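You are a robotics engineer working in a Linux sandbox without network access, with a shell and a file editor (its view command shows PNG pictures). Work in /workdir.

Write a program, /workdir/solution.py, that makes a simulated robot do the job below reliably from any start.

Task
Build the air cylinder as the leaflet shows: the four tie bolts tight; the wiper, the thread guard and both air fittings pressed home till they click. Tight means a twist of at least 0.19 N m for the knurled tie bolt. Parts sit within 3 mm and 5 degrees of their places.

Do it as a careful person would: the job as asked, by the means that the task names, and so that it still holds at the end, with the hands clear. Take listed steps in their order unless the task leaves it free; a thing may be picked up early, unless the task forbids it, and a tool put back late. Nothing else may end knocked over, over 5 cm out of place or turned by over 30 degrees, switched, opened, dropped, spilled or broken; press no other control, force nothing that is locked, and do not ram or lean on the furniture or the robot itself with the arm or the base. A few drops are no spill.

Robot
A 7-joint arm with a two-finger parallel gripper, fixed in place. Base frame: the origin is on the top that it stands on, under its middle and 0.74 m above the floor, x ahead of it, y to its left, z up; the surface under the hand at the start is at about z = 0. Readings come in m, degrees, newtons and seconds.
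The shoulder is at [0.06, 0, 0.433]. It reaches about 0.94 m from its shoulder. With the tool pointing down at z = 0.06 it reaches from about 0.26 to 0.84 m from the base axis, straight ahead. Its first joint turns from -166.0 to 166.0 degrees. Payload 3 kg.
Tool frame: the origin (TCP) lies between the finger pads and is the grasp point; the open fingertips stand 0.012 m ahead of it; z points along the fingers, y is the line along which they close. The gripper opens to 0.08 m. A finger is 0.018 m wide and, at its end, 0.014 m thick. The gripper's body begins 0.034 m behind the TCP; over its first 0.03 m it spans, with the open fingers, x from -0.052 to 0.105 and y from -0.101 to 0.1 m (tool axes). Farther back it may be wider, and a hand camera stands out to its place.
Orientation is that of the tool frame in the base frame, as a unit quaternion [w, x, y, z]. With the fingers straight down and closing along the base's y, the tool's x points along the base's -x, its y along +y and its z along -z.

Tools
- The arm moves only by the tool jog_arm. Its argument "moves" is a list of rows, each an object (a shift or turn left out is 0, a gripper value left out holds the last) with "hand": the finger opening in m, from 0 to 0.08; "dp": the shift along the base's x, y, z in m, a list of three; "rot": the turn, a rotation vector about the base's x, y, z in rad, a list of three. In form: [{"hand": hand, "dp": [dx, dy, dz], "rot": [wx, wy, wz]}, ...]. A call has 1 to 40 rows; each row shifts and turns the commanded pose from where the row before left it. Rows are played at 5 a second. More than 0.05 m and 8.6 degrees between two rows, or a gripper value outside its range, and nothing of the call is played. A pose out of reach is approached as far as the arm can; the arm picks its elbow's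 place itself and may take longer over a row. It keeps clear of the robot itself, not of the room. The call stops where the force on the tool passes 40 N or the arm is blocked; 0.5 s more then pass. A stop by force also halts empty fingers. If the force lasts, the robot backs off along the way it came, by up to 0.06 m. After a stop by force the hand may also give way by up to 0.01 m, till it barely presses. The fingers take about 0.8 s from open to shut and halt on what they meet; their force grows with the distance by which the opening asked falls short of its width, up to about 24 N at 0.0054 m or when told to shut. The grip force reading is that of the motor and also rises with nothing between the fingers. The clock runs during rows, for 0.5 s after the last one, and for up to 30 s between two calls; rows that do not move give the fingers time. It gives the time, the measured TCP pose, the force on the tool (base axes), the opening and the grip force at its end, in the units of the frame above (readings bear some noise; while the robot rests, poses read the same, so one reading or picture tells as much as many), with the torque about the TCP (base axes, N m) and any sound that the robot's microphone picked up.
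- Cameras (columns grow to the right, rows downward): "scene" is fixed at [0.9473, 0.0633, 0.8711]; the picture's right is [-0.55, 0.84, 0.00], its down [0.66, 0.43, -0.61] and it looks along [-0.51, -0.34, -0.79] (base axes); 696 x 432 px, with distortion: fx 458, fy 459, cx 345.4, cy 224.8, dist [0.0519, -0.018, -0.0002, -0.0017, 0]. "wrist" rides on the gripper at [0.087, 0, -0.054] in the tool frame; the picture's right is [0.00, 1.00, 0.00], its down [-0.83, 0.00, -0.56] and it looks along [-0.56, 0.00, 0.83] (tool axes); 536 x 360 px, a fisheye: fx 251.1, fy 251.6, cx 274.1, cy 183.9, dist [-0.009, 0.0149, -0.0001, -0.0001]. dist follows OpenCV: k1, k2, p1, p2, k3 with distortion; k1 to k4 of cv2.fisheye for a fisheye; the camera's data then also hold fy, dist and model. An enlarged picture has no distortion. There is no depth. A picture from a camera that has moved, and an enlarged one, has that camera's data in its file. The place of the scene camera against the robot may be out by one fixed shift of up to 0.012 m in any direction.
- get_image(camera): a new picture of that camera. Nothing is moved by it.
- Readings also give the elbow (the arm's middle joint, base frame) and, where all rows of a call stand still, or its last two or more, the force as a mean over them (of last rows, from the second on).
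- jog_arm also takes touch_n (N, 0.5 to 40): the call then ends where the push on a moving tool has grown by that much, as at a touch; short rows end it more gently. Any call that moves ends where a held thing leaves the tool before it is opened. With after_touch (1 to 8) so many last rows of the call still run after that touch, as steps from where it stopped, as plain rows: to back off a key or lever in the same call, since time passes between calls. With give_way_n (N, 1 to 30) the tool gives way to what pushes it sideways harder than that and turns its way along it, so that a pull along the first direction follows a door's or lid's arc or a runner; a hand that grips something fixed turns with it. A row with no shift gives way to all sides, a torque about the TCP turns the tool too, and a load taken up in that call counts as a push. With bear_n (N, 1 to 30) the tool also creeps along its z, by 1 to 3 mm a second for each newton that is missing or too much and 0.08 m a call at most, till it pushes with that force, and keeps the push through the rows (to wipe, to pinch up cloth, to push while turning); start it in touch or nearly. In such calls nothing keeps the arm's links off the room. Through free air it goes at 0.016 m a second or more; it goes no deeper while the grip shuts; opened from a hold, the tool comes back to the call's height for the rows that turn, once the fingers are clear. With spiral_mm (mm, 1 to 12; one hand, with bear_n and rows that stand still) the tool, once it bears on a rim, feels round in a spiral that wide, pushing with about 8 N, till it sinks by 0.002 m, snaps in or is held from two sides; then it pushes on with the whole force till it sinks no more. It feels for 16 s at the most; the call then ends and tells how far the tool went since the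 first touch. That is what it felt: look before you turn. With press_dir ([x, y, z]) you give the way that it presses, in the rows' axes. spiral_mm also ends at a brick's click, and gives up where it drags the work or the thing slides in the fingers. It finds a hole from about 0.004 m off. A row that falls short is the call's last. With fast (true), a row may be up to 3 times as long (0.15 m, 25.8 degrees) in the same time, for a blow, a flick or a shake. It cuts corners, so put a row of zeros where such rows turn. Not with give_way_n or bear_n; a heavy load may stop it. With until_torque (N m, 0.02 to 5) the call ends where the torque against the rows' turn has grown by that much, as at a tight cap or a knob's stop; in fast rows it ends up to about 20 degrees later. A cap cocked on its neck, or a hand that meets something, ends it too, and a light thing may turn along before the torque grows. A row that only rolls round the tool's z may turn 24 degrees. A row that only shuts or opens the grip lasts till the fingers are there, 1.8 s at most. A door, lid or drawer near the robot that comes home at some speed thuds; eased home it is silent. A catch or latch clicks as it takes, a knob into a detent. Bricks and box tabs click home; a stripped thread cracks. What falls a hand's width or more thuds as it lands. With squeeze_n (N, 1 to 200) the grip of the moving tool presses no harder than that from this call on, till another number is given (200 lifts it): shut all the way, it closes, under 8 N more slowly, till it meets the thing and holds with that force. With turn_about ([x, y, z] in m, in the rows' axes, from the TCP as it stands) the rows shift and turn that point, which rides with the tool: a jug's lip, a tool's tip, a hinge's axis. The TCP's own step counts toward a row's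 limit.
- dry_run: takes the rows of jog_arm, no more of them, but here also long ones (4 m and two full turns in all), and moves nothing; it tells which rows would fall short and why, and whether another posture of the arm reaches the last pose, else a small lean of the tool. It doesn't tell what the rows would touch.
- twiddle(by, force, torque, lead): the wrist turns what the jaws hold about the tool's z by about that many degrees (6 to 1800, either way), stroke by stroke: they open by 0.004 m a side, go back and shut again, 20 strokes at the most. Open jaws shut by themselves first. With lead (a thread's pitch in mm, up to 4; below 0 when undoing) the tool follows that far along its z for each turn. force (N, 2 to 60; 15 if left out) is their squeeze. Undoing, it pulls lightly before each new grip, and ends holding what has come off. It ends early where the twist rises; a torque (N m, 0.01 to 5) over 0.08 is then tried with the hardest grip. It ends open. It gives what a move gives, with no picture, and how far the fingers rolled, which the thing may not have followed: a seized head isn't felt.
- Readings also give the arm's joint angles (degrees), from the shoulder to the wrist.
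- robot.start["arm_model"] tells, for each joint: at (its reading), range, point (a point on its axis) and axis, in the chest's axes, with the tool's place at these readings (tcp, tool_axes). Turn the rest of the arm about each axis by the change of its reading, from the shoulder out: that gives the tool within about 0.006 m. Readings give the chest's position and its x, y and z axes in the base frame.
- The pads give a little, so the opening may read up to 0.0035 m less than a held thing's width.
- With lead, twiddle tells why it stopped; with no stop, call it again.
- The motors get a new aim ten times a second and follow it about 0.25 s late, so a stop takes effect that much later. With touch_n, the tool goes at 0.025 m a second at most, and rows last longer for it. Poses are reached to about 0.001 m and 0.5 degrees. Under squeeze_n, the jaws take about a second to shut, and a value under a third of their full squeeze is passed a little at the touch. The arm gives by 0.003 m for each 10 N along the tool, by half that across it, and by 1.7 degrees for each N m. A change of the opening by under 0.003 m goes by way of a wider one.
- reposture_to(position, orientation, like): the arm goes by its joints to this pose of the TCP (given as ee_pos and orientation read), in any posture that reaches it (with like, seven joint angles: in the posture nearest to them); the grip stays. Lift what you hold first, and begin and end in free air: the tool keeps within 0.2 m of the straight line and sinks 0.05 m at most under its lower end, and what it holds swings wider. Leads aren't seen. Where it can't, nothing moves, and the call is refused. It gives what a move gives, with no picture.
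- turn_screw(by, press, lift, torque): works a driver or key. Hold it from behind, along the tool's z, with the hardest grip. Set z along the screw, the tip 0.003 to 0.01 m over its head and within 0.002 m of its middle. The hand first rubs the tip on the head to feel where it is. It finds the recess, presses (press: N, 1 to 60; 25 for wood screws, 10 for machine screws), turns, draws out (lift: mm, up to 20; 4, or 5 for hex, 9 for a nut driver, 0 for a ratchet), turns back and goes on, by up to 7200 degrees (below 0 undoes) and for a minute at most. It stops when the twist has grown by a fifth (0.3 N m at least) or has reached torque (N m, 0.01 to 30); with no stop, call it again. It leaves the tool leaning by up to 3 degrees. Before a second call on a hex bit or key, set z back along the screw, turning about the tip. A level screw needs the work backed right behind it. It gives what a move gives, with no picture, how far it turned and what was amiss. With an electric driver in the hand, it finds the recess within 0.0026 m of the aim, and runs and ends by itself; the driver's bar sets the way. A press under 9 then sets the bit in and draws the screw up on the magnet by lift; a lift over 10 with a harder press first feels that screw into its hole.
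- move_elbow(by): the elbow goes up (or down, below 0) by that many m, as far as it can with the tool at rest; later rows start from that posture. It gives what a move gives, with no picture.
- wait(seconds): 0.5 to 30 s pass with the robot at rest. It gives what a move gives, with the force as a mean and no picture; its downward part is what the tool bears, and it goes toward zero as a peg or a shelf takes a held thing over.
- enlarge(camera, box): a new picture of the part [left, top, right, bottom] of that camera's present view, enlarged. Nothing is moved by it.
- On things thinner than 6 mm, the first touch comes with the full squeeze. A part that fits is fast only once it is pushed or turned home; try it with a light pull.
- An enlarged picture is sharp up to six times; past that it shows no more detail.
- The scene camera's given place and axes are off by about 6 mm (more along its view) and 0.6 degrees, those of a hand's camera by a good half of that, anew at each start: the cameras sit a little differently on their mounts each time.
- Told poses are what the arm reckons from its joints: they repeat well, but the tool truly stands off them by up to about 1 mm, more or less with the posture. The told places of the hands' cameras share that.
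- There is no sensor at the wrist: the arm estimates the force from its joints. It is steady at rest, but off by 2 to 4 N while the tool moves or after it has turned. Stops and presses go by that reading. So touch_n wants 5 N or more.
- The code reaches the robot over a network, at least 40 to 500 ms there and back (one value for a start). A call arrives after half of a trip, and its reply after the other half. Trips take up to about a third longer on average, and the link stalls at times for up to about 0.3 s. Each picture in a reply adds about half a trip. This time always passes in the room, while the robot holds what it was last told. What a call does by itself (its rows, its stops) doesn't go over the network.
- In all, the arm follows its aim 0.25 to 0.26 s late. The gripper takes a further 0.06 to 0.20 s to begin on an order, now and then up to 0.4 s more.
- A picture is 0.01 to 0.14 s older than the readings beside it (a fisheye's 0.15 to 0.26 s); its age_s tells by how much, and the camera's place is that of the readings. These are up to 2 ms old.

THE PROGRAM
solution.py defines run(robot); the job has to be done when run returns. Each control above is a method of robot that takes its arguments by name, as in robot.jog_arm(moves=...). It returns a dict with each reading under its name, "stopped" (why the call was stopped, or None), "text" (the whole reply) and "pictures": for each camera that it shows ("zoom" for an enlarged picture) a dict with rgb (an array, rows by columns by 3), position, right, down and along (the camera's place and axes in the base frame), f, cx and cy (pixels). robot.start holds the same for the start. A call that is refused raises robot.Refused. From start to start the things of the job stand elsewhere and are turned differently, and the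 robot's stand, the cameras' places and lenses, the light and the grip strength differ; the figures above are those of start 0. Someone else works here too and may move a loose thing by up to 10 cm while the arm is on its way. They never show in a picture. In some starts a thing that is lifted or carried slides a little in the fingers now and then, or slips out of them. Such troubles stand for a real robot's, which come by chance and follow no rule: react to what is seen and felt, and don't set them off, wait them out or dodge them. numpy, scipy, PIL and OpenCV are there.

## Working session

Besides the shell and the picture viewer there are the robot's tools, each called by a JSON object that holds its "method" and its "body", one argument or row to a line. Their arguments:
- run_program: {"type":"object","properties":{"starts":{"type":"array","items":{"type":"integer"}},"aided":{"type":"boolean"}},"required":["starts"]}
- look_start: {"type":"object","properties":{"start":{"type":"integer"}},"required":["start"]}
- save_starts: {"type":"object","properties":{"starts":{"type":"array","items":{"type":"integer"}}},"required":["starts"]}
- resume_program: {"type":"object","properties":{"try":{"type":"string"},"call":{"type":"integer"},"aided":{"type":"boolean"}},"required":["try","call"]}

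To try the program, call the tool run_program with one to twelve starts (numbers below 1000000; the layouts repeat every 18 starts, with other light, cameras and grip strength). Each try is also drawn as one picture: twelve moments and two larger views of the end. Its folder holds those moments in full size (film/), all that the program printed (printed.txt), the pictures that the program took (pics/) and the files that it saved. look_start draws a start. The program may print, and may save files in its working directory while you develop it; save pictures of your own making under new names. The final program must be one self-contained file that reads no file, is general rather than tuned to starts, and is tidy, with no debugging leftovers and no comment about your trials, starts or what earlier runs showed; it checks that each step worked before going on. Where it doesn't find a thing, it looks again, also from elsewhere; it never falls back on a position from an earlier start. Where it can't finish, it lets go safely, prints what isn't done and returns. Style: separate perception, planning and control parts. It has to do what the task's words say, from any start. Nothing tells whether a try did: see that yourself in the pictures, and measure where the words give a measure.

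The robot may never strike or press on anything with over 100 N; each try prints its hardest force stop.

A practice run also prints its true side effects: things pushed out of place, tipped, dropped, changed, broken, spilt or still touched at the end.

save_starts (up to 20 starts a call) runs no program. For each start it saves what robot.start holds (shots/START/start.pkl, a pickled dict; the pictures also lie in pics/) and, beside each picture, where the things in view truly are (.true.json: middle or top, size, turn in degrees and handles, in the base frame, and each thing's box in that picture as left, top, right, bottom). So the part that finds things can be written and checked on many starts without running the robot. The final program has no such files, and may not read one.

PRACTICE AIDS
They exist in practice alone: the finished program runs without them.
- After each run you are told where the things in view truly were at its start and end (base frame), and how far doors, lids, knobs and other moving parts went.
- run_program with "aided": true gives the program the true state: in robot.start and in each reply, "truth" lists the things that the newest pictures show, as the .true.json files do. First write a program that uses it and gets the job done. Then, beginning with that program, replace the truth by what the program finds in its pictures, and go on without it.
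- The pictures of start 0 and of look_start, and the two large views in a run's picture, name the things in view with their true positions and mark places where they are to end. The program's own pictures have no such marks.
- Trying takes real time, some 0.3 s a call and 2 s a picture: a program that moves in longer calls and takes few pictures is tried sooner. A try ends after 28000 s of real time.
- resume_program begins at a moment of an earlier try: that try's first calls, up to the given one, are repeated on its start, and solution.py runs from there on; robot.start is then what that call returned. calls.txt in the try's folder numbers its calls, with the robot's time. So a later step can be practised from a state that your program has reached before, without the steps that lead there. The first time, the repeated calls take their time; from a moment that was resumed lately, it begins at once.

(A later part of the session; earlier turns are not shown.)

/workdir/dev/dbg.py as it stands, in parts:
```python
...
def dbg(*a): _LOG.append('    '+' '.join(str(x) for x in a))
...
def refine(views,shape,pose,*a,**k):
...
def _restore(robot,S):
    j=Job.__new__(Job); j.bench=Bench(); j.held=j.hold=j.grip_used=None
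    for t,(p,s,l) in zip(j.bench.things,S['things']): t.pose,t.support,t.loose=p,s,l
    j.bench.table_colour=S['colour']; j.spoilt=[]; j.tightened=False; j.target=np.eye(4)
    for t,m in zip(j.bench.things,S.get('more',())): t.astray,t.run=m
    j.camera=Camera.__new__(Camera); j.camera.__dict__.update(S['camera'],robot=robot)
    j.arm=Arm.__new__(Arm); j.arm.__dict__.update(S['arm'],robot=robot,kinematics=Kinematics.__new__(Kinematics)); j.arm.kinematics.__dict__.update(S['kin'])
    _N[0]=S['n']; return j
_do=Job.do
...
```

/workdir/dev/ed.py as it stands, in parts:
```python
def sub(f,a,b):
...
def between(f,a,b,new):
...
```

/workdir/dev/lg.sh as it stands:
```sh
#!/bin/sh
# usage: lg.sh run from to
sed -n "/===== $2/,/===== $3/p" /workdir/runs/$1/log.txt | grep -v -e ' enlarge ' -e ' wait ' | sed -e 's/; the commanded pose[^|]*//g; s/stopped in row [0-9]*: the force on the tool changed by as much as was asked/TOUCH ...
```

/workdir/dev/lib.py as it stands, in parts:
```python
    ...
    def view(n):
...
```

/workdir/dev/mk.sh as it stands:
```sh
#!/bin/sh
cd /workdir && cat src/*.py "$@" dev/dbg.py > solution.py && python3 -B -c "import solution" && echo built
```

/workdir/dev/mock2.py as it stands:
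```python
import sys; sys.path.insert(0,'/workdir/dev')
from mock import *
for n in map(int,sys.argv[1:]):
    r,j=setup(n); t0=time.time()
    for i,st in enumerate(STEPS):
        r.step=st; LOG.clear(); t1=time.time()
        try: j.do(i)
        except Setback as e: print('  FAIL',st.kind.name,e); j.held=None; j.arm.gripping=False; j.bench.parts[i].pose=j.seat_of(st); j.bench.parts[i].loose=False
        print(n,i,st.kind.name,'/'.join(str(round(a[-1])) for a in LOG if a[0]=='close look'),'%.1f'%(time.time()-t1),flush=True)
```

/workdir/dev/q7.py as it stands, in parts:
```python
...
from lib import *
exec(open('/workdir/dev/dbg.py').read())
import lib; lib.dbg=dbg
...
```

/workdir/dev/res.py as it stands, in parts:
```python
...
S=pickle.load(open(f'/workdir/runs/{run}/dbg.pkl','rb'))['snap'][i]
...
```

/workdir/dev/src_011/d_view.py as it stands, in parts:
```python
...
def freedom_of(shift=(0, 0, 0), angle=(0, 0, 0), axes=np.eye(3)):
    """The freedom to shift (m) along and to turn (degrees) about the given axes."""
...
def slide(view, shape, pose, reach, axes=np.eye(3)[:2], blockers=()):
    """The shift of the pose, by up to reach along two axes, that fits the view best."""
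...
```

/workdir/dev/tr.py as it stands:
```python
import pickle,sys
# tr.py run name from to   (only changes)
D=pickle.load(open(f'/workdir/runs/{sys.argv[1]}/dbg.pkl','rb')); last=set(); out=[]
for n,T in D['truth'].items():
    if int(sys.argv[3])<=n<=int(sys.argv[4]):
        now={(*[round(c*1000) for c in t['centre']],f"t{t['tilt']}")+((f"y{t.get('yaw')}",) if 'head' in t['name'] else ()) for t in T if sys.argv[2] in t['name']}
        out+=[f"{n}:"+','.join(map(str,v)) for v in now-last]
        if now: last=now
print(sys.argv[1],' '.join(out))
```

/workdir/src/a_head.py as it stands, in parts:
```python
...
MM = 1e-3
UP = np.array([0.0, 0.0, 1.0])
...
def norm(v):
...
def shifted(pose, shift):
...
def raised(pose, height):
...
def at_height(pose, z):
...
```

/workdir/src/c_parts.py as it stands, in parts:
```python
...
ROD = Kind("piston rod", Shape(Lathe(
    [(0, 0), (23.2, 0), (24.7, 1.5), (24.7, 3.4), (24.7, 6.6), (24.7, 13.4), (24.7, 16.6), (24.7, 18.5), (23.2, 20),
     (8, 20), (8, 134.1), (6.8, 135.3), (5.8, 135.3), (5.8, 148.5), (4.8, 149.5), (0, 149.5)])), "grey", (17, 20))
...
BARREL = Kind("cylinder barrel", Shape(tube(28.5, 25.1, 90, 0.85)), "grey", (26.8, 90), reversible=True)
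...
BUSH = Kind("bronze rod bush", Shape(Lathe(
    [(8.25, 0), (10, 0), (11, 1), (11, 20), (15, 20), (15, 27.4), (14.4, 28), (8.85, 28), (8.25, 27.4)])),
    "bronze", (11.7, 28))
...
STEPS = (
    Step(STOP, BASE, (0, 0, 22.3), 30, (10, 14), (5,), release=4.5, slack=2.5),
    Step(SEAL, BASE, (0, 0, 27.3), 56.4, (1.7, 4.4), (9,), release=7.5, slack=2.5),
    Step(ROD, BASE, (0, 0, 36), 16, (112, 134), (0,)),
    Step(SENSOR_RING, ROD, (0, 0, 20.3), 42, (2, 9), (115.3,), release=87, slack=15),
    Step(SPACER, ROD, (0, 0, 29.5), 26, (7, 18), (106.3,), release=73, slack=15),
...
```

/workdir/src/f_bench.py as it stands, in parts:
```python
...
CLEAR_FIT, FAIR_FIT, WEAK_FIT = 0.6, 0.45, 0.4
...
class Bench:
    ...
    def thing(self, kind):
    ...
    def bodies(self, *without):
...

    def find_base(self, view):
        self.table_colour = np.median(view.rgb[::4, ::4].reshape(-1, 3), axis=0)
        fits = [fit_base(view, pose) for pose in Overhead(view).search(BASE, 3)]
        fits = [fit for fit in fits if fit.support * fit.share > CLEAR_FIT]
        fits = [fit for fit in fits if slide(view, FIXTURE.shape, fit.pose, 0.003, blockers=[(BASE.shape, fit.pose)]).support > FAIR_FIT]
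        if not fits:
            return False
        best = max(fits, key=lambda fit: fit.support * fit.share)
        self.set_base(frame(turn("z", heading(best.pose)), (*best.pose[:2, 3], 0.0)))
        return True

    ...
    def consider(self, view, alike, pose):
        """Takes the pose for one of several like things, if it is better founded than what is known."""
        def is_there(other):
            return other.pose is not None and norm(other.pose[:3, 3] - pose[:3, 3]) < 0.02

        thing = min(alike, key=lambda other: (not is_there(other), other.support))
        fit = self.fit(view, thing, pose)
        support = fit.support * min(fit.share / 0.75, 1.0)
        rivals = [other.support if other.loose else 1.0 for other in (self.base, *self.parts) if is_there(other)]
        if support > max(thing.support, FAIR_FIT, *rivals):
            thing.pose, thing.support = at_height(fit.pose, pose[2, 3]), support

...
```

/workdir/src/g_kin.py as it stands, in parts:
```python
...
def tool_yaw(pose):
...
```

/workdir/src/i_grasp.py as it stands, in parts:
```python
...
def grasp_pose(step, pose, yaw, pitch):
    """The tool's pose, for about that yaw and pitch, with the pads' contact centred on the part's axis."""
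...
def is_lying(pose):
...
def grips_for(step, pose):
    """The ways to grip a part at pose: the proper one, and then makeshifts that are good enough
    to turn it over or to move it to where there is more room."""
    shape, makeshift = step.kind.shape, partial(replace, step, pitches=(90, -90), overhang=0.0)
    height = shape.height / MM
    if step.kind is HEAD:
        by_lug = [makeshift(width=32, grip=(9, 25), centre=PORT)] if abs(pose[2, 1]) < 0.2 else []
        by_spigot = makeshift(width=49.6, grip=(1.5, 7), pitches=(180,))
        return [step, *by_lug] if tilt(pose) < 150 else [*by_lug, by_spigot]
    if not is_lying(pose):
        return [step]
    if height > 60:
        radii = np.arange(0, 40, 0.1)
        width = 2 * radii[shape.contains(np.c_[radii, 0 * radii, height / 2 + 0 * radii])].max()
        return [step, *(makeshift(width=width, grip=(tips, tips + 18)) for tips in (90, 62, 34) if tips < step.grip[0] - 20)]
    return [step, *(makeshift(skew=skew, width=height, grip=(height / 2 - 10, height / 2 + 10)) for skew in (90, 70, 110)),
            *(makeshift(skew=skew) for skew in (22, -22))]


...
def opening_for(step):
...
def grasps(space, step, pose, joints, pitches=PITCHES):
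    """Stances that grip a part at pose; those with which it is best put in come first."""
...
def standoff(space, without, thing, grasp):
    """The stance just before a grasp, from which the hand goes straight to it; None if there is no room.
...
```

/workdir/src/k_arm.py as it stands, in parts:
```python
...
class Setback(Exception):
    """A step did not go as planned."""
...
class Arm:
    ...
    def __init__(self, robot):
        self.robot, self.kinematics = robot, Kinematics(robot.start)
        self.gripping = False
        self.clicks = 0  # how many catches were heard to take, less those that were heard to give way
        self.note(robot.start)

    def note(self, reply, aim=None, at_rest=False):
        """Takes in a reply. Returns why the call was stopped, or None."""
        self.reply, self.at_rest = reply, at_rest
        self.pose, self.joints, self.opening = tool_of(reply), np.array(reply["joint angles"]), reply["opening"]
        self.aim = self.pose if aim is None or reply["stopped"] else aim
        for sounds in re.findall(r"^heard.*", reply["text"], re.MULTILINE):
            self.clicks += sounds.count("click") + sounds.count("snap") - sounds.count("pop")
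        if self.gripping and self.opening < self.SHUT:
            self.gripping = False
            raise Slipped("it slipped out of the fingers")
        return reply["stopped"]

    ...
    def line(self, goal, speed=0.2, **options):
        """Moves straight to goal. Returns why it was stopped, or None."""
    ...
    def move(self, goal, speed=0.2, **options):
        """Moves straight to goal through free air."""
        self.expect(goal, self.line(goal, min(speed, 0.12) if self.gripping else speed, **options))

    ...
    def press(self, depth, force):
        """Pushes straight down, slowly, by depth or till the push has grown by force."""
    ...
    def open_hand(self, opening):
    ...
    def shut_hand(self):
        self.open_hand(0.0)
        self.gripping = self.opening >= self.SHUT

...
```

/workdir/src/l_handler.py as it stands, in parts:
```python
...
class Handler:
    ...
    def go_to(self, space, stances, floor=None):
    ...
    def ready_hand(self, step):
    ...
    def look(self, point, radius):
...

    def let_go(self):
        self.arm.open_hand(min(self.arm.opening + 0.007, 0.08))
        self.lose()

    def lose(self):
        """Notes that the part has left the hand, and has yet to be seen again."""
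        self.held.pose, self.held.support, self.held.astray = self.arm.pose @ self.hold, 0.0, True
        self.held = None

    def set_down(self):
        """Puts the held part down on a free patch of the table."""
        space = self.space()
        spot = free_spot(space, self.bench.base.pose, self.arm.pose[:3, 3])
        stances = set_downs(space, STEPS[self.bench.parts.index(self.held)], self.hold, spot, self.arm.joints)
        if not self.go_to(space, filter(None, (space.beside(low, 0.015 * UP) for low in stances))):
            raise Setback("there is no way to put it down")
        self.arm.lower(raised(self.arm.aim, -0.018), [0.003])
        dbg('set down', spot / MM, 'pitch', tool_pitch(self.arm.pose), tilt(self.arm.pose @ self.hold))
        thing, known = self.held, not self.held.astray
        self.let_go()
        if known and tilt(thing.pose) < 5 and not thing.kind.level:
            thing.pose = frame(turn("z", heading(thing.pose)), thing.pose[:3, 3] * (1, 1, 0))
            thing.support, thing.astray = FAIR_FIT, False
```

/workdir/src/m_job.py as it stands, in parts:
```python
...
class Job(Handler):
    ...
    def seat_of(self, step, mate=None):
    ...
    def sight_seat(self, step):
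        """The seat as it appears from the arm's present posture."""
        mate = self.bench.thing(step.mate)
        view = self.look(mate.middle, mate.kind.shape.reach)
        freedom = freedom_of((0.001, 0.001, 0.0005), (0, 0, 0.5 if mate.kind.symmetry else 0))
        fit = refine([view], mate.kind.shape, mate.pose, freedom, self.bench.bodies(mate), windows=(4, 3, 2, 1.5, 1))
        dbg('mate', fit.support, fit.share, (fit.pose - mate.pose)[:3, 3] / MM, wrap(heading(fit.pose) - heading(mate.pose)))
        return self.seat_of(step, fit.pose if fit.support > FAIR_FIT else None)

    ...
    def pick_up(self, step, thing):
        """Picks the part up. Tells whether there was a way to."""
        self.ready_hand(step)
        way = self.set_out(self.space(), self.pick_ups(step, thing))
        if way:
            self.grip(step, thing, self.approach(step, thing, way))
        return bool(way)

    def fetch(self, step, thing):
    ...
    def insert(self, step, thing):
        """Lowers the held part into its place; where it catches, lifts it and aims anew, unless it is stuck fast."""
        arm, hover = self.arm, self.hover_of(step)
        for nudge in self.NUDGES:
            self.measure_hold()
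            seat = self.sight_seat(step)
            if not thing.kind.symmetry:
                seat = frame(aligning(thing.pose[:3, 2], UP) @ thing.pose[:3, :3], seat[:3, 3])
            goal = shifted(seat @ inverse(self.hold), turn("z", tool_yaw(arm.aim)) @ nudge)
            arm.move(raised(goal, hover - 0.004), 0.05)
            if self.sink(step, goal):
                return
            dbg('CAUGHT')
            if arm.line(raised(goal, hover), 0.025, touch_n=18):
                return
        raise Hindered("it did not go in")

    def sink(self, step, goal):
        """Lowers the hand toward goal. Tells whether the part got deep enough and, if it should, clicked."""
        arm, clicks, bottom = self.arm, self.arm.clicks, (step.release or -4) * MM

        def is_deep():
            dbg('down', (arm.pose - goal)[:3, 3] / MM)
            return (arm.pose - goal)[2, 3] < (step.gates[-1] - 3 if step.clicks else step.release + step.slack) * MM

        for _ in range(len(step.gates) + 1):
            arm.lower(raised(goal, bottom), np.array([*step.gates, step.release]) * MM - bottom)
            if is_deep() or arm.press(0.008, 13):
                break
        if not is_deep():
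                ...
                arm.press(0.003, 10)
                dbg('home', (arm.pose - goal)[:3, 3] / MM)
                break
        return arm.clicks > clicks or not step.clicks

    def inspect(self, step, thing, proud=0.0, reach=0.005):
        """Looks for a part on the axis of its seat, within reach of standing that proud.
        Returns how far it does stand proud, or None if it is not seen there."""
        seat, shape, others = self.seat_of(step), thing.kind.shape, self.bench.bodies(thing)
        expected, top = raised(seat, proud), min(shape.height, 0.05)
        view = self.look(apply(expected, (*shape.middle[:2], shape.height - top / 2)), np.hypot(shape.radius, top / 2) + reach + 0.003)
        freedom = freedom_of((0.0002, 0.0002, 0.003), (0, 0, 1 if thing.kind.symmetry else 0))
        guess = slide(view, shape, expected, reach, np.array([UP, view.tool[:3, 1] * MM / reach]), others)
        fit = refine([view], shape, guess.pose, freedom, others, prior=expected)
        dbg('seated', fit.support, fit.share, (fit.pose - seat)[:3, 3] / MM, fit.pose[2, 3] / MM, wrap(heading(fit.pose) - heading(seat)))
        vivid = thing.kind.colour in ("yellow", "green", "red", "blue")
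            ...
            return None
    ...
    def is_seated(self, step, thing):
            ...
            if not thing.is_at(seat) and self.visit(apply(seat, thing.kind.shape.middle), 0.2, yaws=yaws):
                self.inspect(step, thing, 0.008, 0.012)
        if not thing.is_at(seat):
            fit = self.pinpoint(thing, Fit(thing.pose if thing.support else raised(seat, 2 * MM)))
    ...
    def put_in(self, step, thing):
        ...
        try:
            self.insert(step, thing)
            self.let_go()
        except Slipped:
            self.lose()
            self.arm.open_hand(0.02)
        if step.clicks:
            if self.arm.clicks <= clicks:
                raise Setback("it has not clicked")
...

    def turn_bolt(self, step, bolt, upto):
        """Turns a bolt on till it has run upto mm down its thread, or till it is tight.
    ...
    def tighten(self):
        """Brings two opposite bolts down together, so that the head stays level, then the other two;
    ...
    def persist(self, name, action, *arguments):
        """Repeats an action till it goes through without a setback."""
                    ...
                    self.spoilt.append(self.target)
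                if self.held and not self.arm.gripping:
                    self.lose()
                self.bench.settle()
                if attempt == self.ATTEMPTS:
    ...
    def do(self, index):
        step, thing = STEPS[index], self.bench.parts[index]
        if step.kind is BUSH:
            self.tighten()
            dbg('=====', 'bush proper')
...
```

```bash
cd /workdir && cat > dev/e1.py <<'E'
from ed import *
sub('i_grasp.py','''    if not is_lying(pose):
        return [step]
''','''    if not is_lying(pose):
        return [step] if step.kind.sunk else [step, makeshift(overhang=9.0)]
''')
sub('k_arm.py','''        self.gripping = False
        self.clicks''','''        self.gripped = 0.0  # the width of what the fingers have closed on
        self.clicks''')
sub('k_arm.py','''        if self.gripping and self.opening < self.SHUT:
            self.gripping = False
''','''        if self.gripped and self.opening < max(self.gripped - 5 * MM, self.SHUT):
            self.gripped = 0.0
''')
sub('k_arm.py','if self.gripping else speed','if self.gripped else speed')
sub('k_arm.py','''        self.gripping = False
        self.note(self.robot.jog''','''        self.gripped = 0.0
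        self.note(self.robot.jog''')
sub('k_arm.py','self.gripping = self.opening >= self.SHUT','self.gripped = self.opening if self.opening >= self.SHUT else 0.0')
between('l_handler.py','    def let_go(self):','    def set_down(self):','''    def let_go(self):
        """Opens the fingers, and notes that the part has yet to be seen again."""
        self.arm.open_hand(np.clip(self.arm.opening + 0.007, 0.02, 0.08))
        self.held.pose, self.held.support, self.held.astray = self.arm.pose @ self.hold, 0.0, True
        self.held = None

''')
sub('m_job.py','''                if self.held and not self.arm.gripping:
                    self.lose()
''','''                if self.held and not self.arm.gripped:
                    self.let_go()
''')
sub('m_job.py','''        try:
            self.insert(step, thing)
            self.let_go()
        except Slipped:
            self.lose()
            self.arm.open_hand(0.02)
''','''        with contextlib.suppress(Slipped):
            self.insert(step, thing)
        self.let_go()
''')
sub('m_job.py','''        view = self.look(mate.middle, mate.kind.shape.reach)
''','''        view = self.look(mate.middle, mate.kind.shape.reach)
        if mate.kind is ROD:
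            self.bench.keep_track(view, mate)
''')
sub('f_bench.py','''    def find_base(self, view):''','''    def keep_track(self, view, thing):
        """Notes where a thing that stands free may have been nudged to."""
        fit = self.fit(view, thing, thing.pose, 0.008)
        if fit.support > CLEAR_FIT:
            thing.pose = at_height(fit.pose, thing.pose[2, 3])

    def find_base(self, view):''')
sub('f_bench.py','norm(other.pose[:3, 3] - pose[:3, 3]) < 0.02','norm((other.pose - pose)[:3, 3]) < max(other.kind.face[0] + 5, 20) * MM')
sub('f_bench.py','if support > max(thing.support, FAIR_FIT, *rivals):','if support > max(thing.support + 0.08 * (not is_there(thing)), FAIR_FIT, *rivals):')
sub('m_job.py','if arm.line(raised(goal, hover), 0.025, touch_n=18):','if arm.press(-0.008, 15) or arm.line(raised(goal, hover), 0.025, touch_n=15):')
sub('m_job.py','''        arm, clicks, bottom = self.arm, self.arm.clicks, (step.release or -4) * MM
''','''        arm, clicks, bottom = self.arm, self.arm.clicks, (step.release or -4) * MM
        enough = (step.gates[-1] - 3 if step.clicks else step.release + step.slack) * MM
''')
sub('m_job.py','return (arm.pose - goal)[2, 3] < (step.gates[-1] - 3 if step.clicks else step.release + step.slack) * MM','return (arm.pose - goal)[2, 3] < enough or arm.clicks > clicks')
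sub('m_job.py','''                dbg('home', (arm.pose - goal)[:3, 3] / MM)
                break
        return arm.clicks > clicks or not step.clicks
''','''                dbg('home', (arm.pose - goal)[:3, 3] / MM)
            if arm.clicks > clicks:
                return True
        return not step.clicks
''')
sub('m_job.py','''        freedom = freedom_of((0.0002, 0.0002, 0.003), (0, 0, 1 if thing.kind.symmetry else 0))
        guess = slide(view, shape, expected, reach, np.array([UP, view.tool[:3, 1] * MM / reach]), others)
        fit = refine([view], shape, guess.pose, freedom, others, prior=expected)
''','''        fit = self.bench.fit(view, thing, seat, 0.008) if step.kind is ROD else self.bench.fit_height(view, thing, expected, reach)
''')
sub('m_job.py','seat, shape, others = self.seat_of(step), thing.kind.shape, self.bench.bodies(thing)','seat, shape = self.seat_of(step), thing.kind.shape')
sub('m_job.py','''"""Looks for a part on the axis of its seat, within reach of standing that proud.
        Returns how far it does stand proud, or None if it is not seen there."""''','''"""Looks for a part on the axis of its seat, within reach of standing that proud; for the rod, which
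        nothing guides, beside that axis. Returns how far it does stand proud, or None if it is not seen there."""''')
sub('f_bench.py','''    def keep_track(self''','''    def fit_height(self, view, thing, pose, reach):
        """The thing's pose within reach above or below the given one."""
        shape, others = thing.kind.shape, self.bodies(thing)
        guess = slide(view, shape, pose, reach, np.array([UP, view.tool[:3, 1] * MM / reach]), others)
        freedom = freedom_of((0.0002, 0.0002, 0.003), (0, 0, 1 if thing.kind.symmetry else 0))
        return refine([view], shape, guess.pose, freedom, others, prior=pose)

    def keep_track(self''')
sub('m_job.py','''                self.inspect(step, thing, 0.008, 0.012)
''','''                seat = self.sight_seat(step) if step.mate is ROD else seat
                self.inspect(step, thing, 0.008, 0.012)
''')
sub('m_job.py','''    def turn_bolt(self, step, bolt, upto):''','''    def reach_over(self, step, thing):
        """Brings the open hand to just above a part that is in its place."""
        self.ready_hand(step)
        space, without = self.space(), self.space(thing, fold=self.STEADY_FOLD)
        stances = grasps(without, step, thing.pose, self.arm.joints, pitches=[0])
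        if not self.go_to(space, filter(None, (standoff(space, without, thing, stance) for stance in stances))):
            raise Setback("it is out of the hand's reach")

    def centre_rod(self):
        """The barrel only goes over a piston that stands in the middle of the base."""
        arm, rod = self.arm, self.bench.thing(ROD)
        step = STEPS[self.bench.parts.index(rod)]

        def offset():
            return (rod.pose - self.seat_of(step))[:3, 3] * (1, 1, 0)

        for _ in range(3):
            if norm(offset()) > 1.5 * MM:
                self.reach_over(step, rod)
                self.inspect(step, rod)
                arm.move(grasp_pose(step, rod.pose, tool_yaw(arm.aim), 0), touch_n=8)
                arm.open_hand(0.0)
                arm.line(shifted(arm.aim, 2 * MM * UP - offset()), 0.01)
                arm.press(0.004, 6)
                arm.open_hand(opening_for(step))
                self.inspect(step, rod)

    def turn_bolt(self, step, bolt, upto):''')
sub('m_job.py','''        self.ready_hand(step)
        space, without = self.space(), self.space(bolt, fold=self.STEADY_FOLD)
        stances = grasps(without, step, bolt.pose, arm.joints, pitches=[0])
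        if not self.go_to(space, filter(None, (standoff(space, without, bolt, stance) for stance in stances))):
            raise Setback("a bolt is out of the hand's reach")
''','''        self.reach_over(step, bolt)
''')
sub('m_job.py','''        if step.kind is BUSH:
            self.tighten()''','''        if step.kind is BARREL:
            self.persist("centring the piston rod", self.centre_rod)
        if step.kind is BUSH:
            self.tighten()''')
sub('/workdir/dev/dbg.py',"    _N[0]=S['n']; return j","    j.arm.gripped=0.; _N[0]=S['n']; return j")
E
cd dev && python3 e1.py && cd .. && grep -n "gripping\|lose(" src/*.py dev/x_drop.py dev/mock*.py dev/res.py; cat dev/res.py; cat dev/mockall.sh
```

```text
src/l_handler.py:17:    """Travelling, looking, gripping and letting go."""
dev/mock.py:80:        except Setback as e: print('  FAIL',st.kind.name,e); j.held=None; j.arm.gripping=False; j.bench.parts[i].pose=j.seat_of(st); j.bench.parts[i].loose=False
dev/mock2.py:8:        except Setback as e: print('  FAIL',st.kind.name,e); j.held=None; j.arm.gripping=False; j.bench.parts[i].pose=j.seat_of(st); j.bench.parts[i].loose=False
# res.py RUN index [last] [extra.py]: builds a solution.py that resumes at that step; prints the call number
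import sys,pickle,subprocess,base64
run,i=sys.argv[1],int(sys.argv[2]); last=int(sys.argv[3]) if len(sys.argv)>3 else 16
S=pickle.load(open(f'/workdir/runs/{run}/dbg.pkl','rb'))['snap'][i]
subprocess.run(['/workdir/dev/mk.sh'])
open('/workdir/solution.py','a').write(f'''
import base64 as _b64
_S=_pickle.loads(_b64.b64decode({base64.b64encode(S)!r}))
def _run(robot):
    j=_restore(robot,_S)
    for i in range({i},{last}+1): j.do(i)
'''+''.join(open(f).read() for f in sys.argv[4:]))
print('call',pickle.loads(S)['n'])
#!/bin/sh
cd /workdir; export OMP_NUM_THREADS=1
echo ${@:-6 2 4 0 1 3 5 7 8 9 10 11 12 13 14 15 16 17} | tr ' ' '\n' | xargs -P2 -I@ sh -c 'timeout 400 python3 -u dev/mock.py @ 2>&1 | uniq | tail -12'
```

```bash
cd /workdir && sed -i 's/j.arm.gripping=False/j.arm.gripped=0./' dev/mock.py dev/mock2.py && python3 dev/smoke.py && python3 dev/res.py 024_start159 3 6 && (dev/mockall.sh > /tmp/mockall.txt 2>&1 &)
```

```text
[0.88, 0.84, 0.76, 0.88, 0.82, 0.88, 0.73, 0.8, 0.71, 0.87, 0.79, 0.75, 0.81, 0.8, 0.9, 0.86, 0.82]
False 0.5660349176745822 1.347488283576034 [0, 0, 0]
built
call 124
```

{"method": "resume_program", "body": {
  "try": "024_start159",
  "call": 124,
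  "aided": true
}}

```text
start 159: the program ran to its end; ended at 385 s after 100 calls; force stops 0; side effects: none; picture: runs/025_start159/film.png
truly, at the start (base frame, m): barrel seal middle [0.222, 0.539, 0.012], turned -90.0 degrees; yellow end stop middle [0.454, 0.729, 0.007], turned 0.0 degrees; cylinder barrel middle [0.159, 0.392, 0.045], turned -134.0 degrees; piston rod middle [0.376, 0.626, 0.075], turned 73.0 degrees; sensor ring middle [0.148, 0.722, 0.005], turned -119.0 degrees; stroke spacer middle [0.279, 0.698, 0.009], turned 172.0 degrees; bumper ring middle [0.288, 0.513, 0.005], turned -102.0 degrees; cylinder head middle [0.141, 0.266, 0.021], turned -81.0 degrees; bronze rod bush middle [0.315, 0.191, 0.014], turned 128.0 degrees; knurled tie bolt middle [0.491, 0.138, 0.077], turned -103.0 degrees; knurled tie bolt middle [0.476, 0.077, 0.077], turned -103.0 degrees; knurled tie bolt middle [0.464, 0.021, 0.077], turned -103.0 degrees; knurled tie bolt middle [0.448, -0.04, 0.077], turned -103.0 degrees; rod wiper middle [0.437, 0.242, 0.009], turned -42.0 degrees; red thread guard middle [0.207, 0.667, 0.01], turned -73.0 degrees; green air fitting middle [0.426, 0.122, 0.045], turned -103.0 degrees
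truly, at the end (base frame, m): cylinder barrel middle [0.33, 0.38, 0.077], turned -114.0 degrees; piston rod middle [0.329, 0.38, 0.111], turned 69.0 degrees; sensor ring middle [0.329, 0.38, 0.06], turned -149.0 degrees; cylinder head middle [0.141, 0.266, 0.021], turned -81.0 degrees; bronze rod bush middle [0.315, 0.191, 0.014], turned 128.0 degrees; knurled tie bolt middle [0.491, 0.138, 0.077], turned -103.0 degrees; knurled tie bolt middle [0.476, 0.077, 0.077], turned -103.0 degrees; knurled tie bolt middle [0.464, 0.021, 0.077], turned -103.0 degrees; knurled tie bolt middle [0.448, -0.04, 0.077], turned -103.0 degrees; rod wiper middle [0.437, 0.242, 0.009], turned -42.0 degrees; red thread guard middle [0.207, 0.667, 0.01], turned -73.0 degrees; green air fitting middle [0.426, 0.122, 0.045], turned -103.0 degrees; yellow air fitting middle [0.398, 0.005, 0.045], turned -103.0 degrees; seal rest middle [0.222, 0.54, 0.005], turned -90.0 degrees; air cylinder leaflet middle [0.594, 0.449, 0.133], turned -89.0 degrees; bolt stand middle [0.441, 0.057, 0.02], turned -103.0 degrees
```

```bash
cd /workdir && python3 dev/sum2.py 025_start159 3 4 5 6; dev/lg.sh 025_start159 "cylinder barrel" "head" 170 | head -18; python3 dev/tr.py 025_start159 piston 0 400; cat /tmp/mockall.txt
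```

```text
3 [18] look130:0.63/p-0 hold138:0.76/-0 d87 seat143:0.70/0.1
4 [19] look150:0.79/p-0 hold158:0.75/-0 d73 seat163:0.73/0.1
5 [19] look170:0.76/p-0 hold178:0.73/-0 d60 seat183:0.69/0.2
6 [40] seat188:0.61/0.1 seat194:0.62/0.1 seat198:0.66/-0.0 seat204:0.62/0.1 look211:0.66/p-56 hold219:0.59/-56 d1 seat224:0.56/1.4
    ===== cylinder barrel 6
184 jog n=4 dp=[0.0,0.0,89.5] -> p=[332.4,375.9,247.2] F=[1.4,1.5,1.0] w=38.2
185 jog n=2 dp=[0.0,0.0,0.0] hand=30.0 -> p=[332.5,375.9,247.2] F=[1.1,1.4,0.7] w=29.9
186 swing -> p=[333.7,376.9,219.3] F=[0.1,0.5,0.6] w=29.9 q=[52,9,2,144,0,27,4]
    seated 0.61 0.38 [ 3.11 -4.3   0.09] 36.09 0.00
189 jog touch_n=8 n=3 dp=[0.3,-0.2,-59.4] -> p=[333.1,376.3,160.4] F=[-2.4,1.6,0.0] w=29.9
190 jog n=2 dp=[0.0,0.0,0.0] hand=0.0 -> p=[333.1,376.3,160.4] F=[-2.5,1.9,0.6] w=15.8
191 jog n=4 dp=[-3.1,4.3,2.0] -> p=[330.5,380.3,161.2] F=[-1.6,0.9,-3.5] w=15.8
192 jog touch_n=6 n=6 dp=[0.0,0.0,-4.0] -> p=[330.9,380.4,160.2] F=[0.5,-0.4,3.8] w=15.8
193 jog n=2 dp=[0.0,0.0,0.0] hand=30.0 -> p=[330.9,380.5,160.2] F=[0.9,-0.2,-0.3] w=29.9
    seated 0.61 0.35 [1.12 1.23 0.06] 36.05 0.00
195 jog n=4 dp=[0.0,0.0,89.2] -> p=[329.8,380.4,247.5] F=[1.6,-1.2,-2.3] w=29.9
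196 swing -> p=[331.2,382.4,219.7] F=[0.0,1.0,0.9] w=29.9 q=[51,9,4,144,-1,27,5]
    seated 0.65 0.38 [ 0.83  0.86 -0.03] 35.97 0.00
199 jog touch_n=8 n=3 dp=[-0.3,-0.4,-59.6] -> p=[330.8,380.9,160.1] F=[1.4,-2.6,-0.9] w=29.9
200 jog n=2 dp=[0.0,0.0,0.0] hand=0.0 -> p=[330.8,380.9,160.1] F=[1.3,-2.8,-0.5] w=15.8
201 jog n=3 dp=[-0.8,-0.9,2.0] -> p=[330.4,380.5,160.8] F=[0.9,-1.9,-5.2] w=15.8
202 jog touch_n=6 n=6 dp=[0.0,0.0,-4.0] -> p=[330.9,380.9,160.3] F=[-0.9,-0.2,0.4] w=15.8 STOPPED<TOUCH| TOUCH
025_start159 125:333,376,111,t0 141:333,377,111,t0 142:333,376,111,t0 161:333,377,111,t0 162:333,376,111,t0 191:330,380,112,t0 192:331,380,111,t0 193:331,381,111,t0 201:330,380,111,t0 202:331,381,111,t0 203:330,381,111,t0 222:329,380,111,t0
2 0!! 0!! 0!! 0!! 0!! 0!! -52!! -48!! 0!! 0!! -10!! 0!! 0ff!!!!!v!v!!!v!v!! [(164, 0), (162, 1), (142, 152), (155, 0)] 10!! 0!! 0!! -57!! calls 333 cpu 115
6 0!! 0!! 10!! -10!! -10!! -10!! -56!! -10!v!v 0!! 0!! 18!!v! 0!! 18fffff!!!!!!!!!!!! [(166, -1), (140, -153), (148, 150), (160, 0)] 0!! 10!! 0!! -45!! calls 331 cpu 174
4 0!! 0!! 0!! 0!! 0!! 18!! -56!! 0!! 0!! 0!! 0!! 0!! 0!!!!!!!!!!!! [(144, 0), (141, 0), (152, 0), (134, 0)] 25!v! 0!! 0!! -57!! calls 331 cpu 117
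0 0!! 0!! 0!! 0!! 0!! 0!! -56!! 0!! 0!! 0!! 0!! 0!! 0!!!!!!!!!!!! [(137, -1), (136, 0), (147, 1), (128, 0)] 0!! -10!! 0!! -57!! calls 327 cpu 129
1 0!! 0!! 18!! 18!! 0!! 0!! -56!! 0!! 0!! 0!! 0!! -10!! 0!!!!!!!!!!!! [(129, 0), (123, 1), (136, 0), (117, 1)] 0!! 0!! 0!! -57!! calls 327 cpu 120
3 0!! 0!! 10!! 0!! 0!! 0!! -56!! 0!! 0!! 0!! 0!! 0!! 0!!!!!!!!!!!! [(151, 0), (149, 0), (159, 1), (142, 0)] 0!! 0!! 0!! -57!! calls 327 cpu 124
```

```bash
cd /workdir && dev/mk.sh
```

```text
built
```

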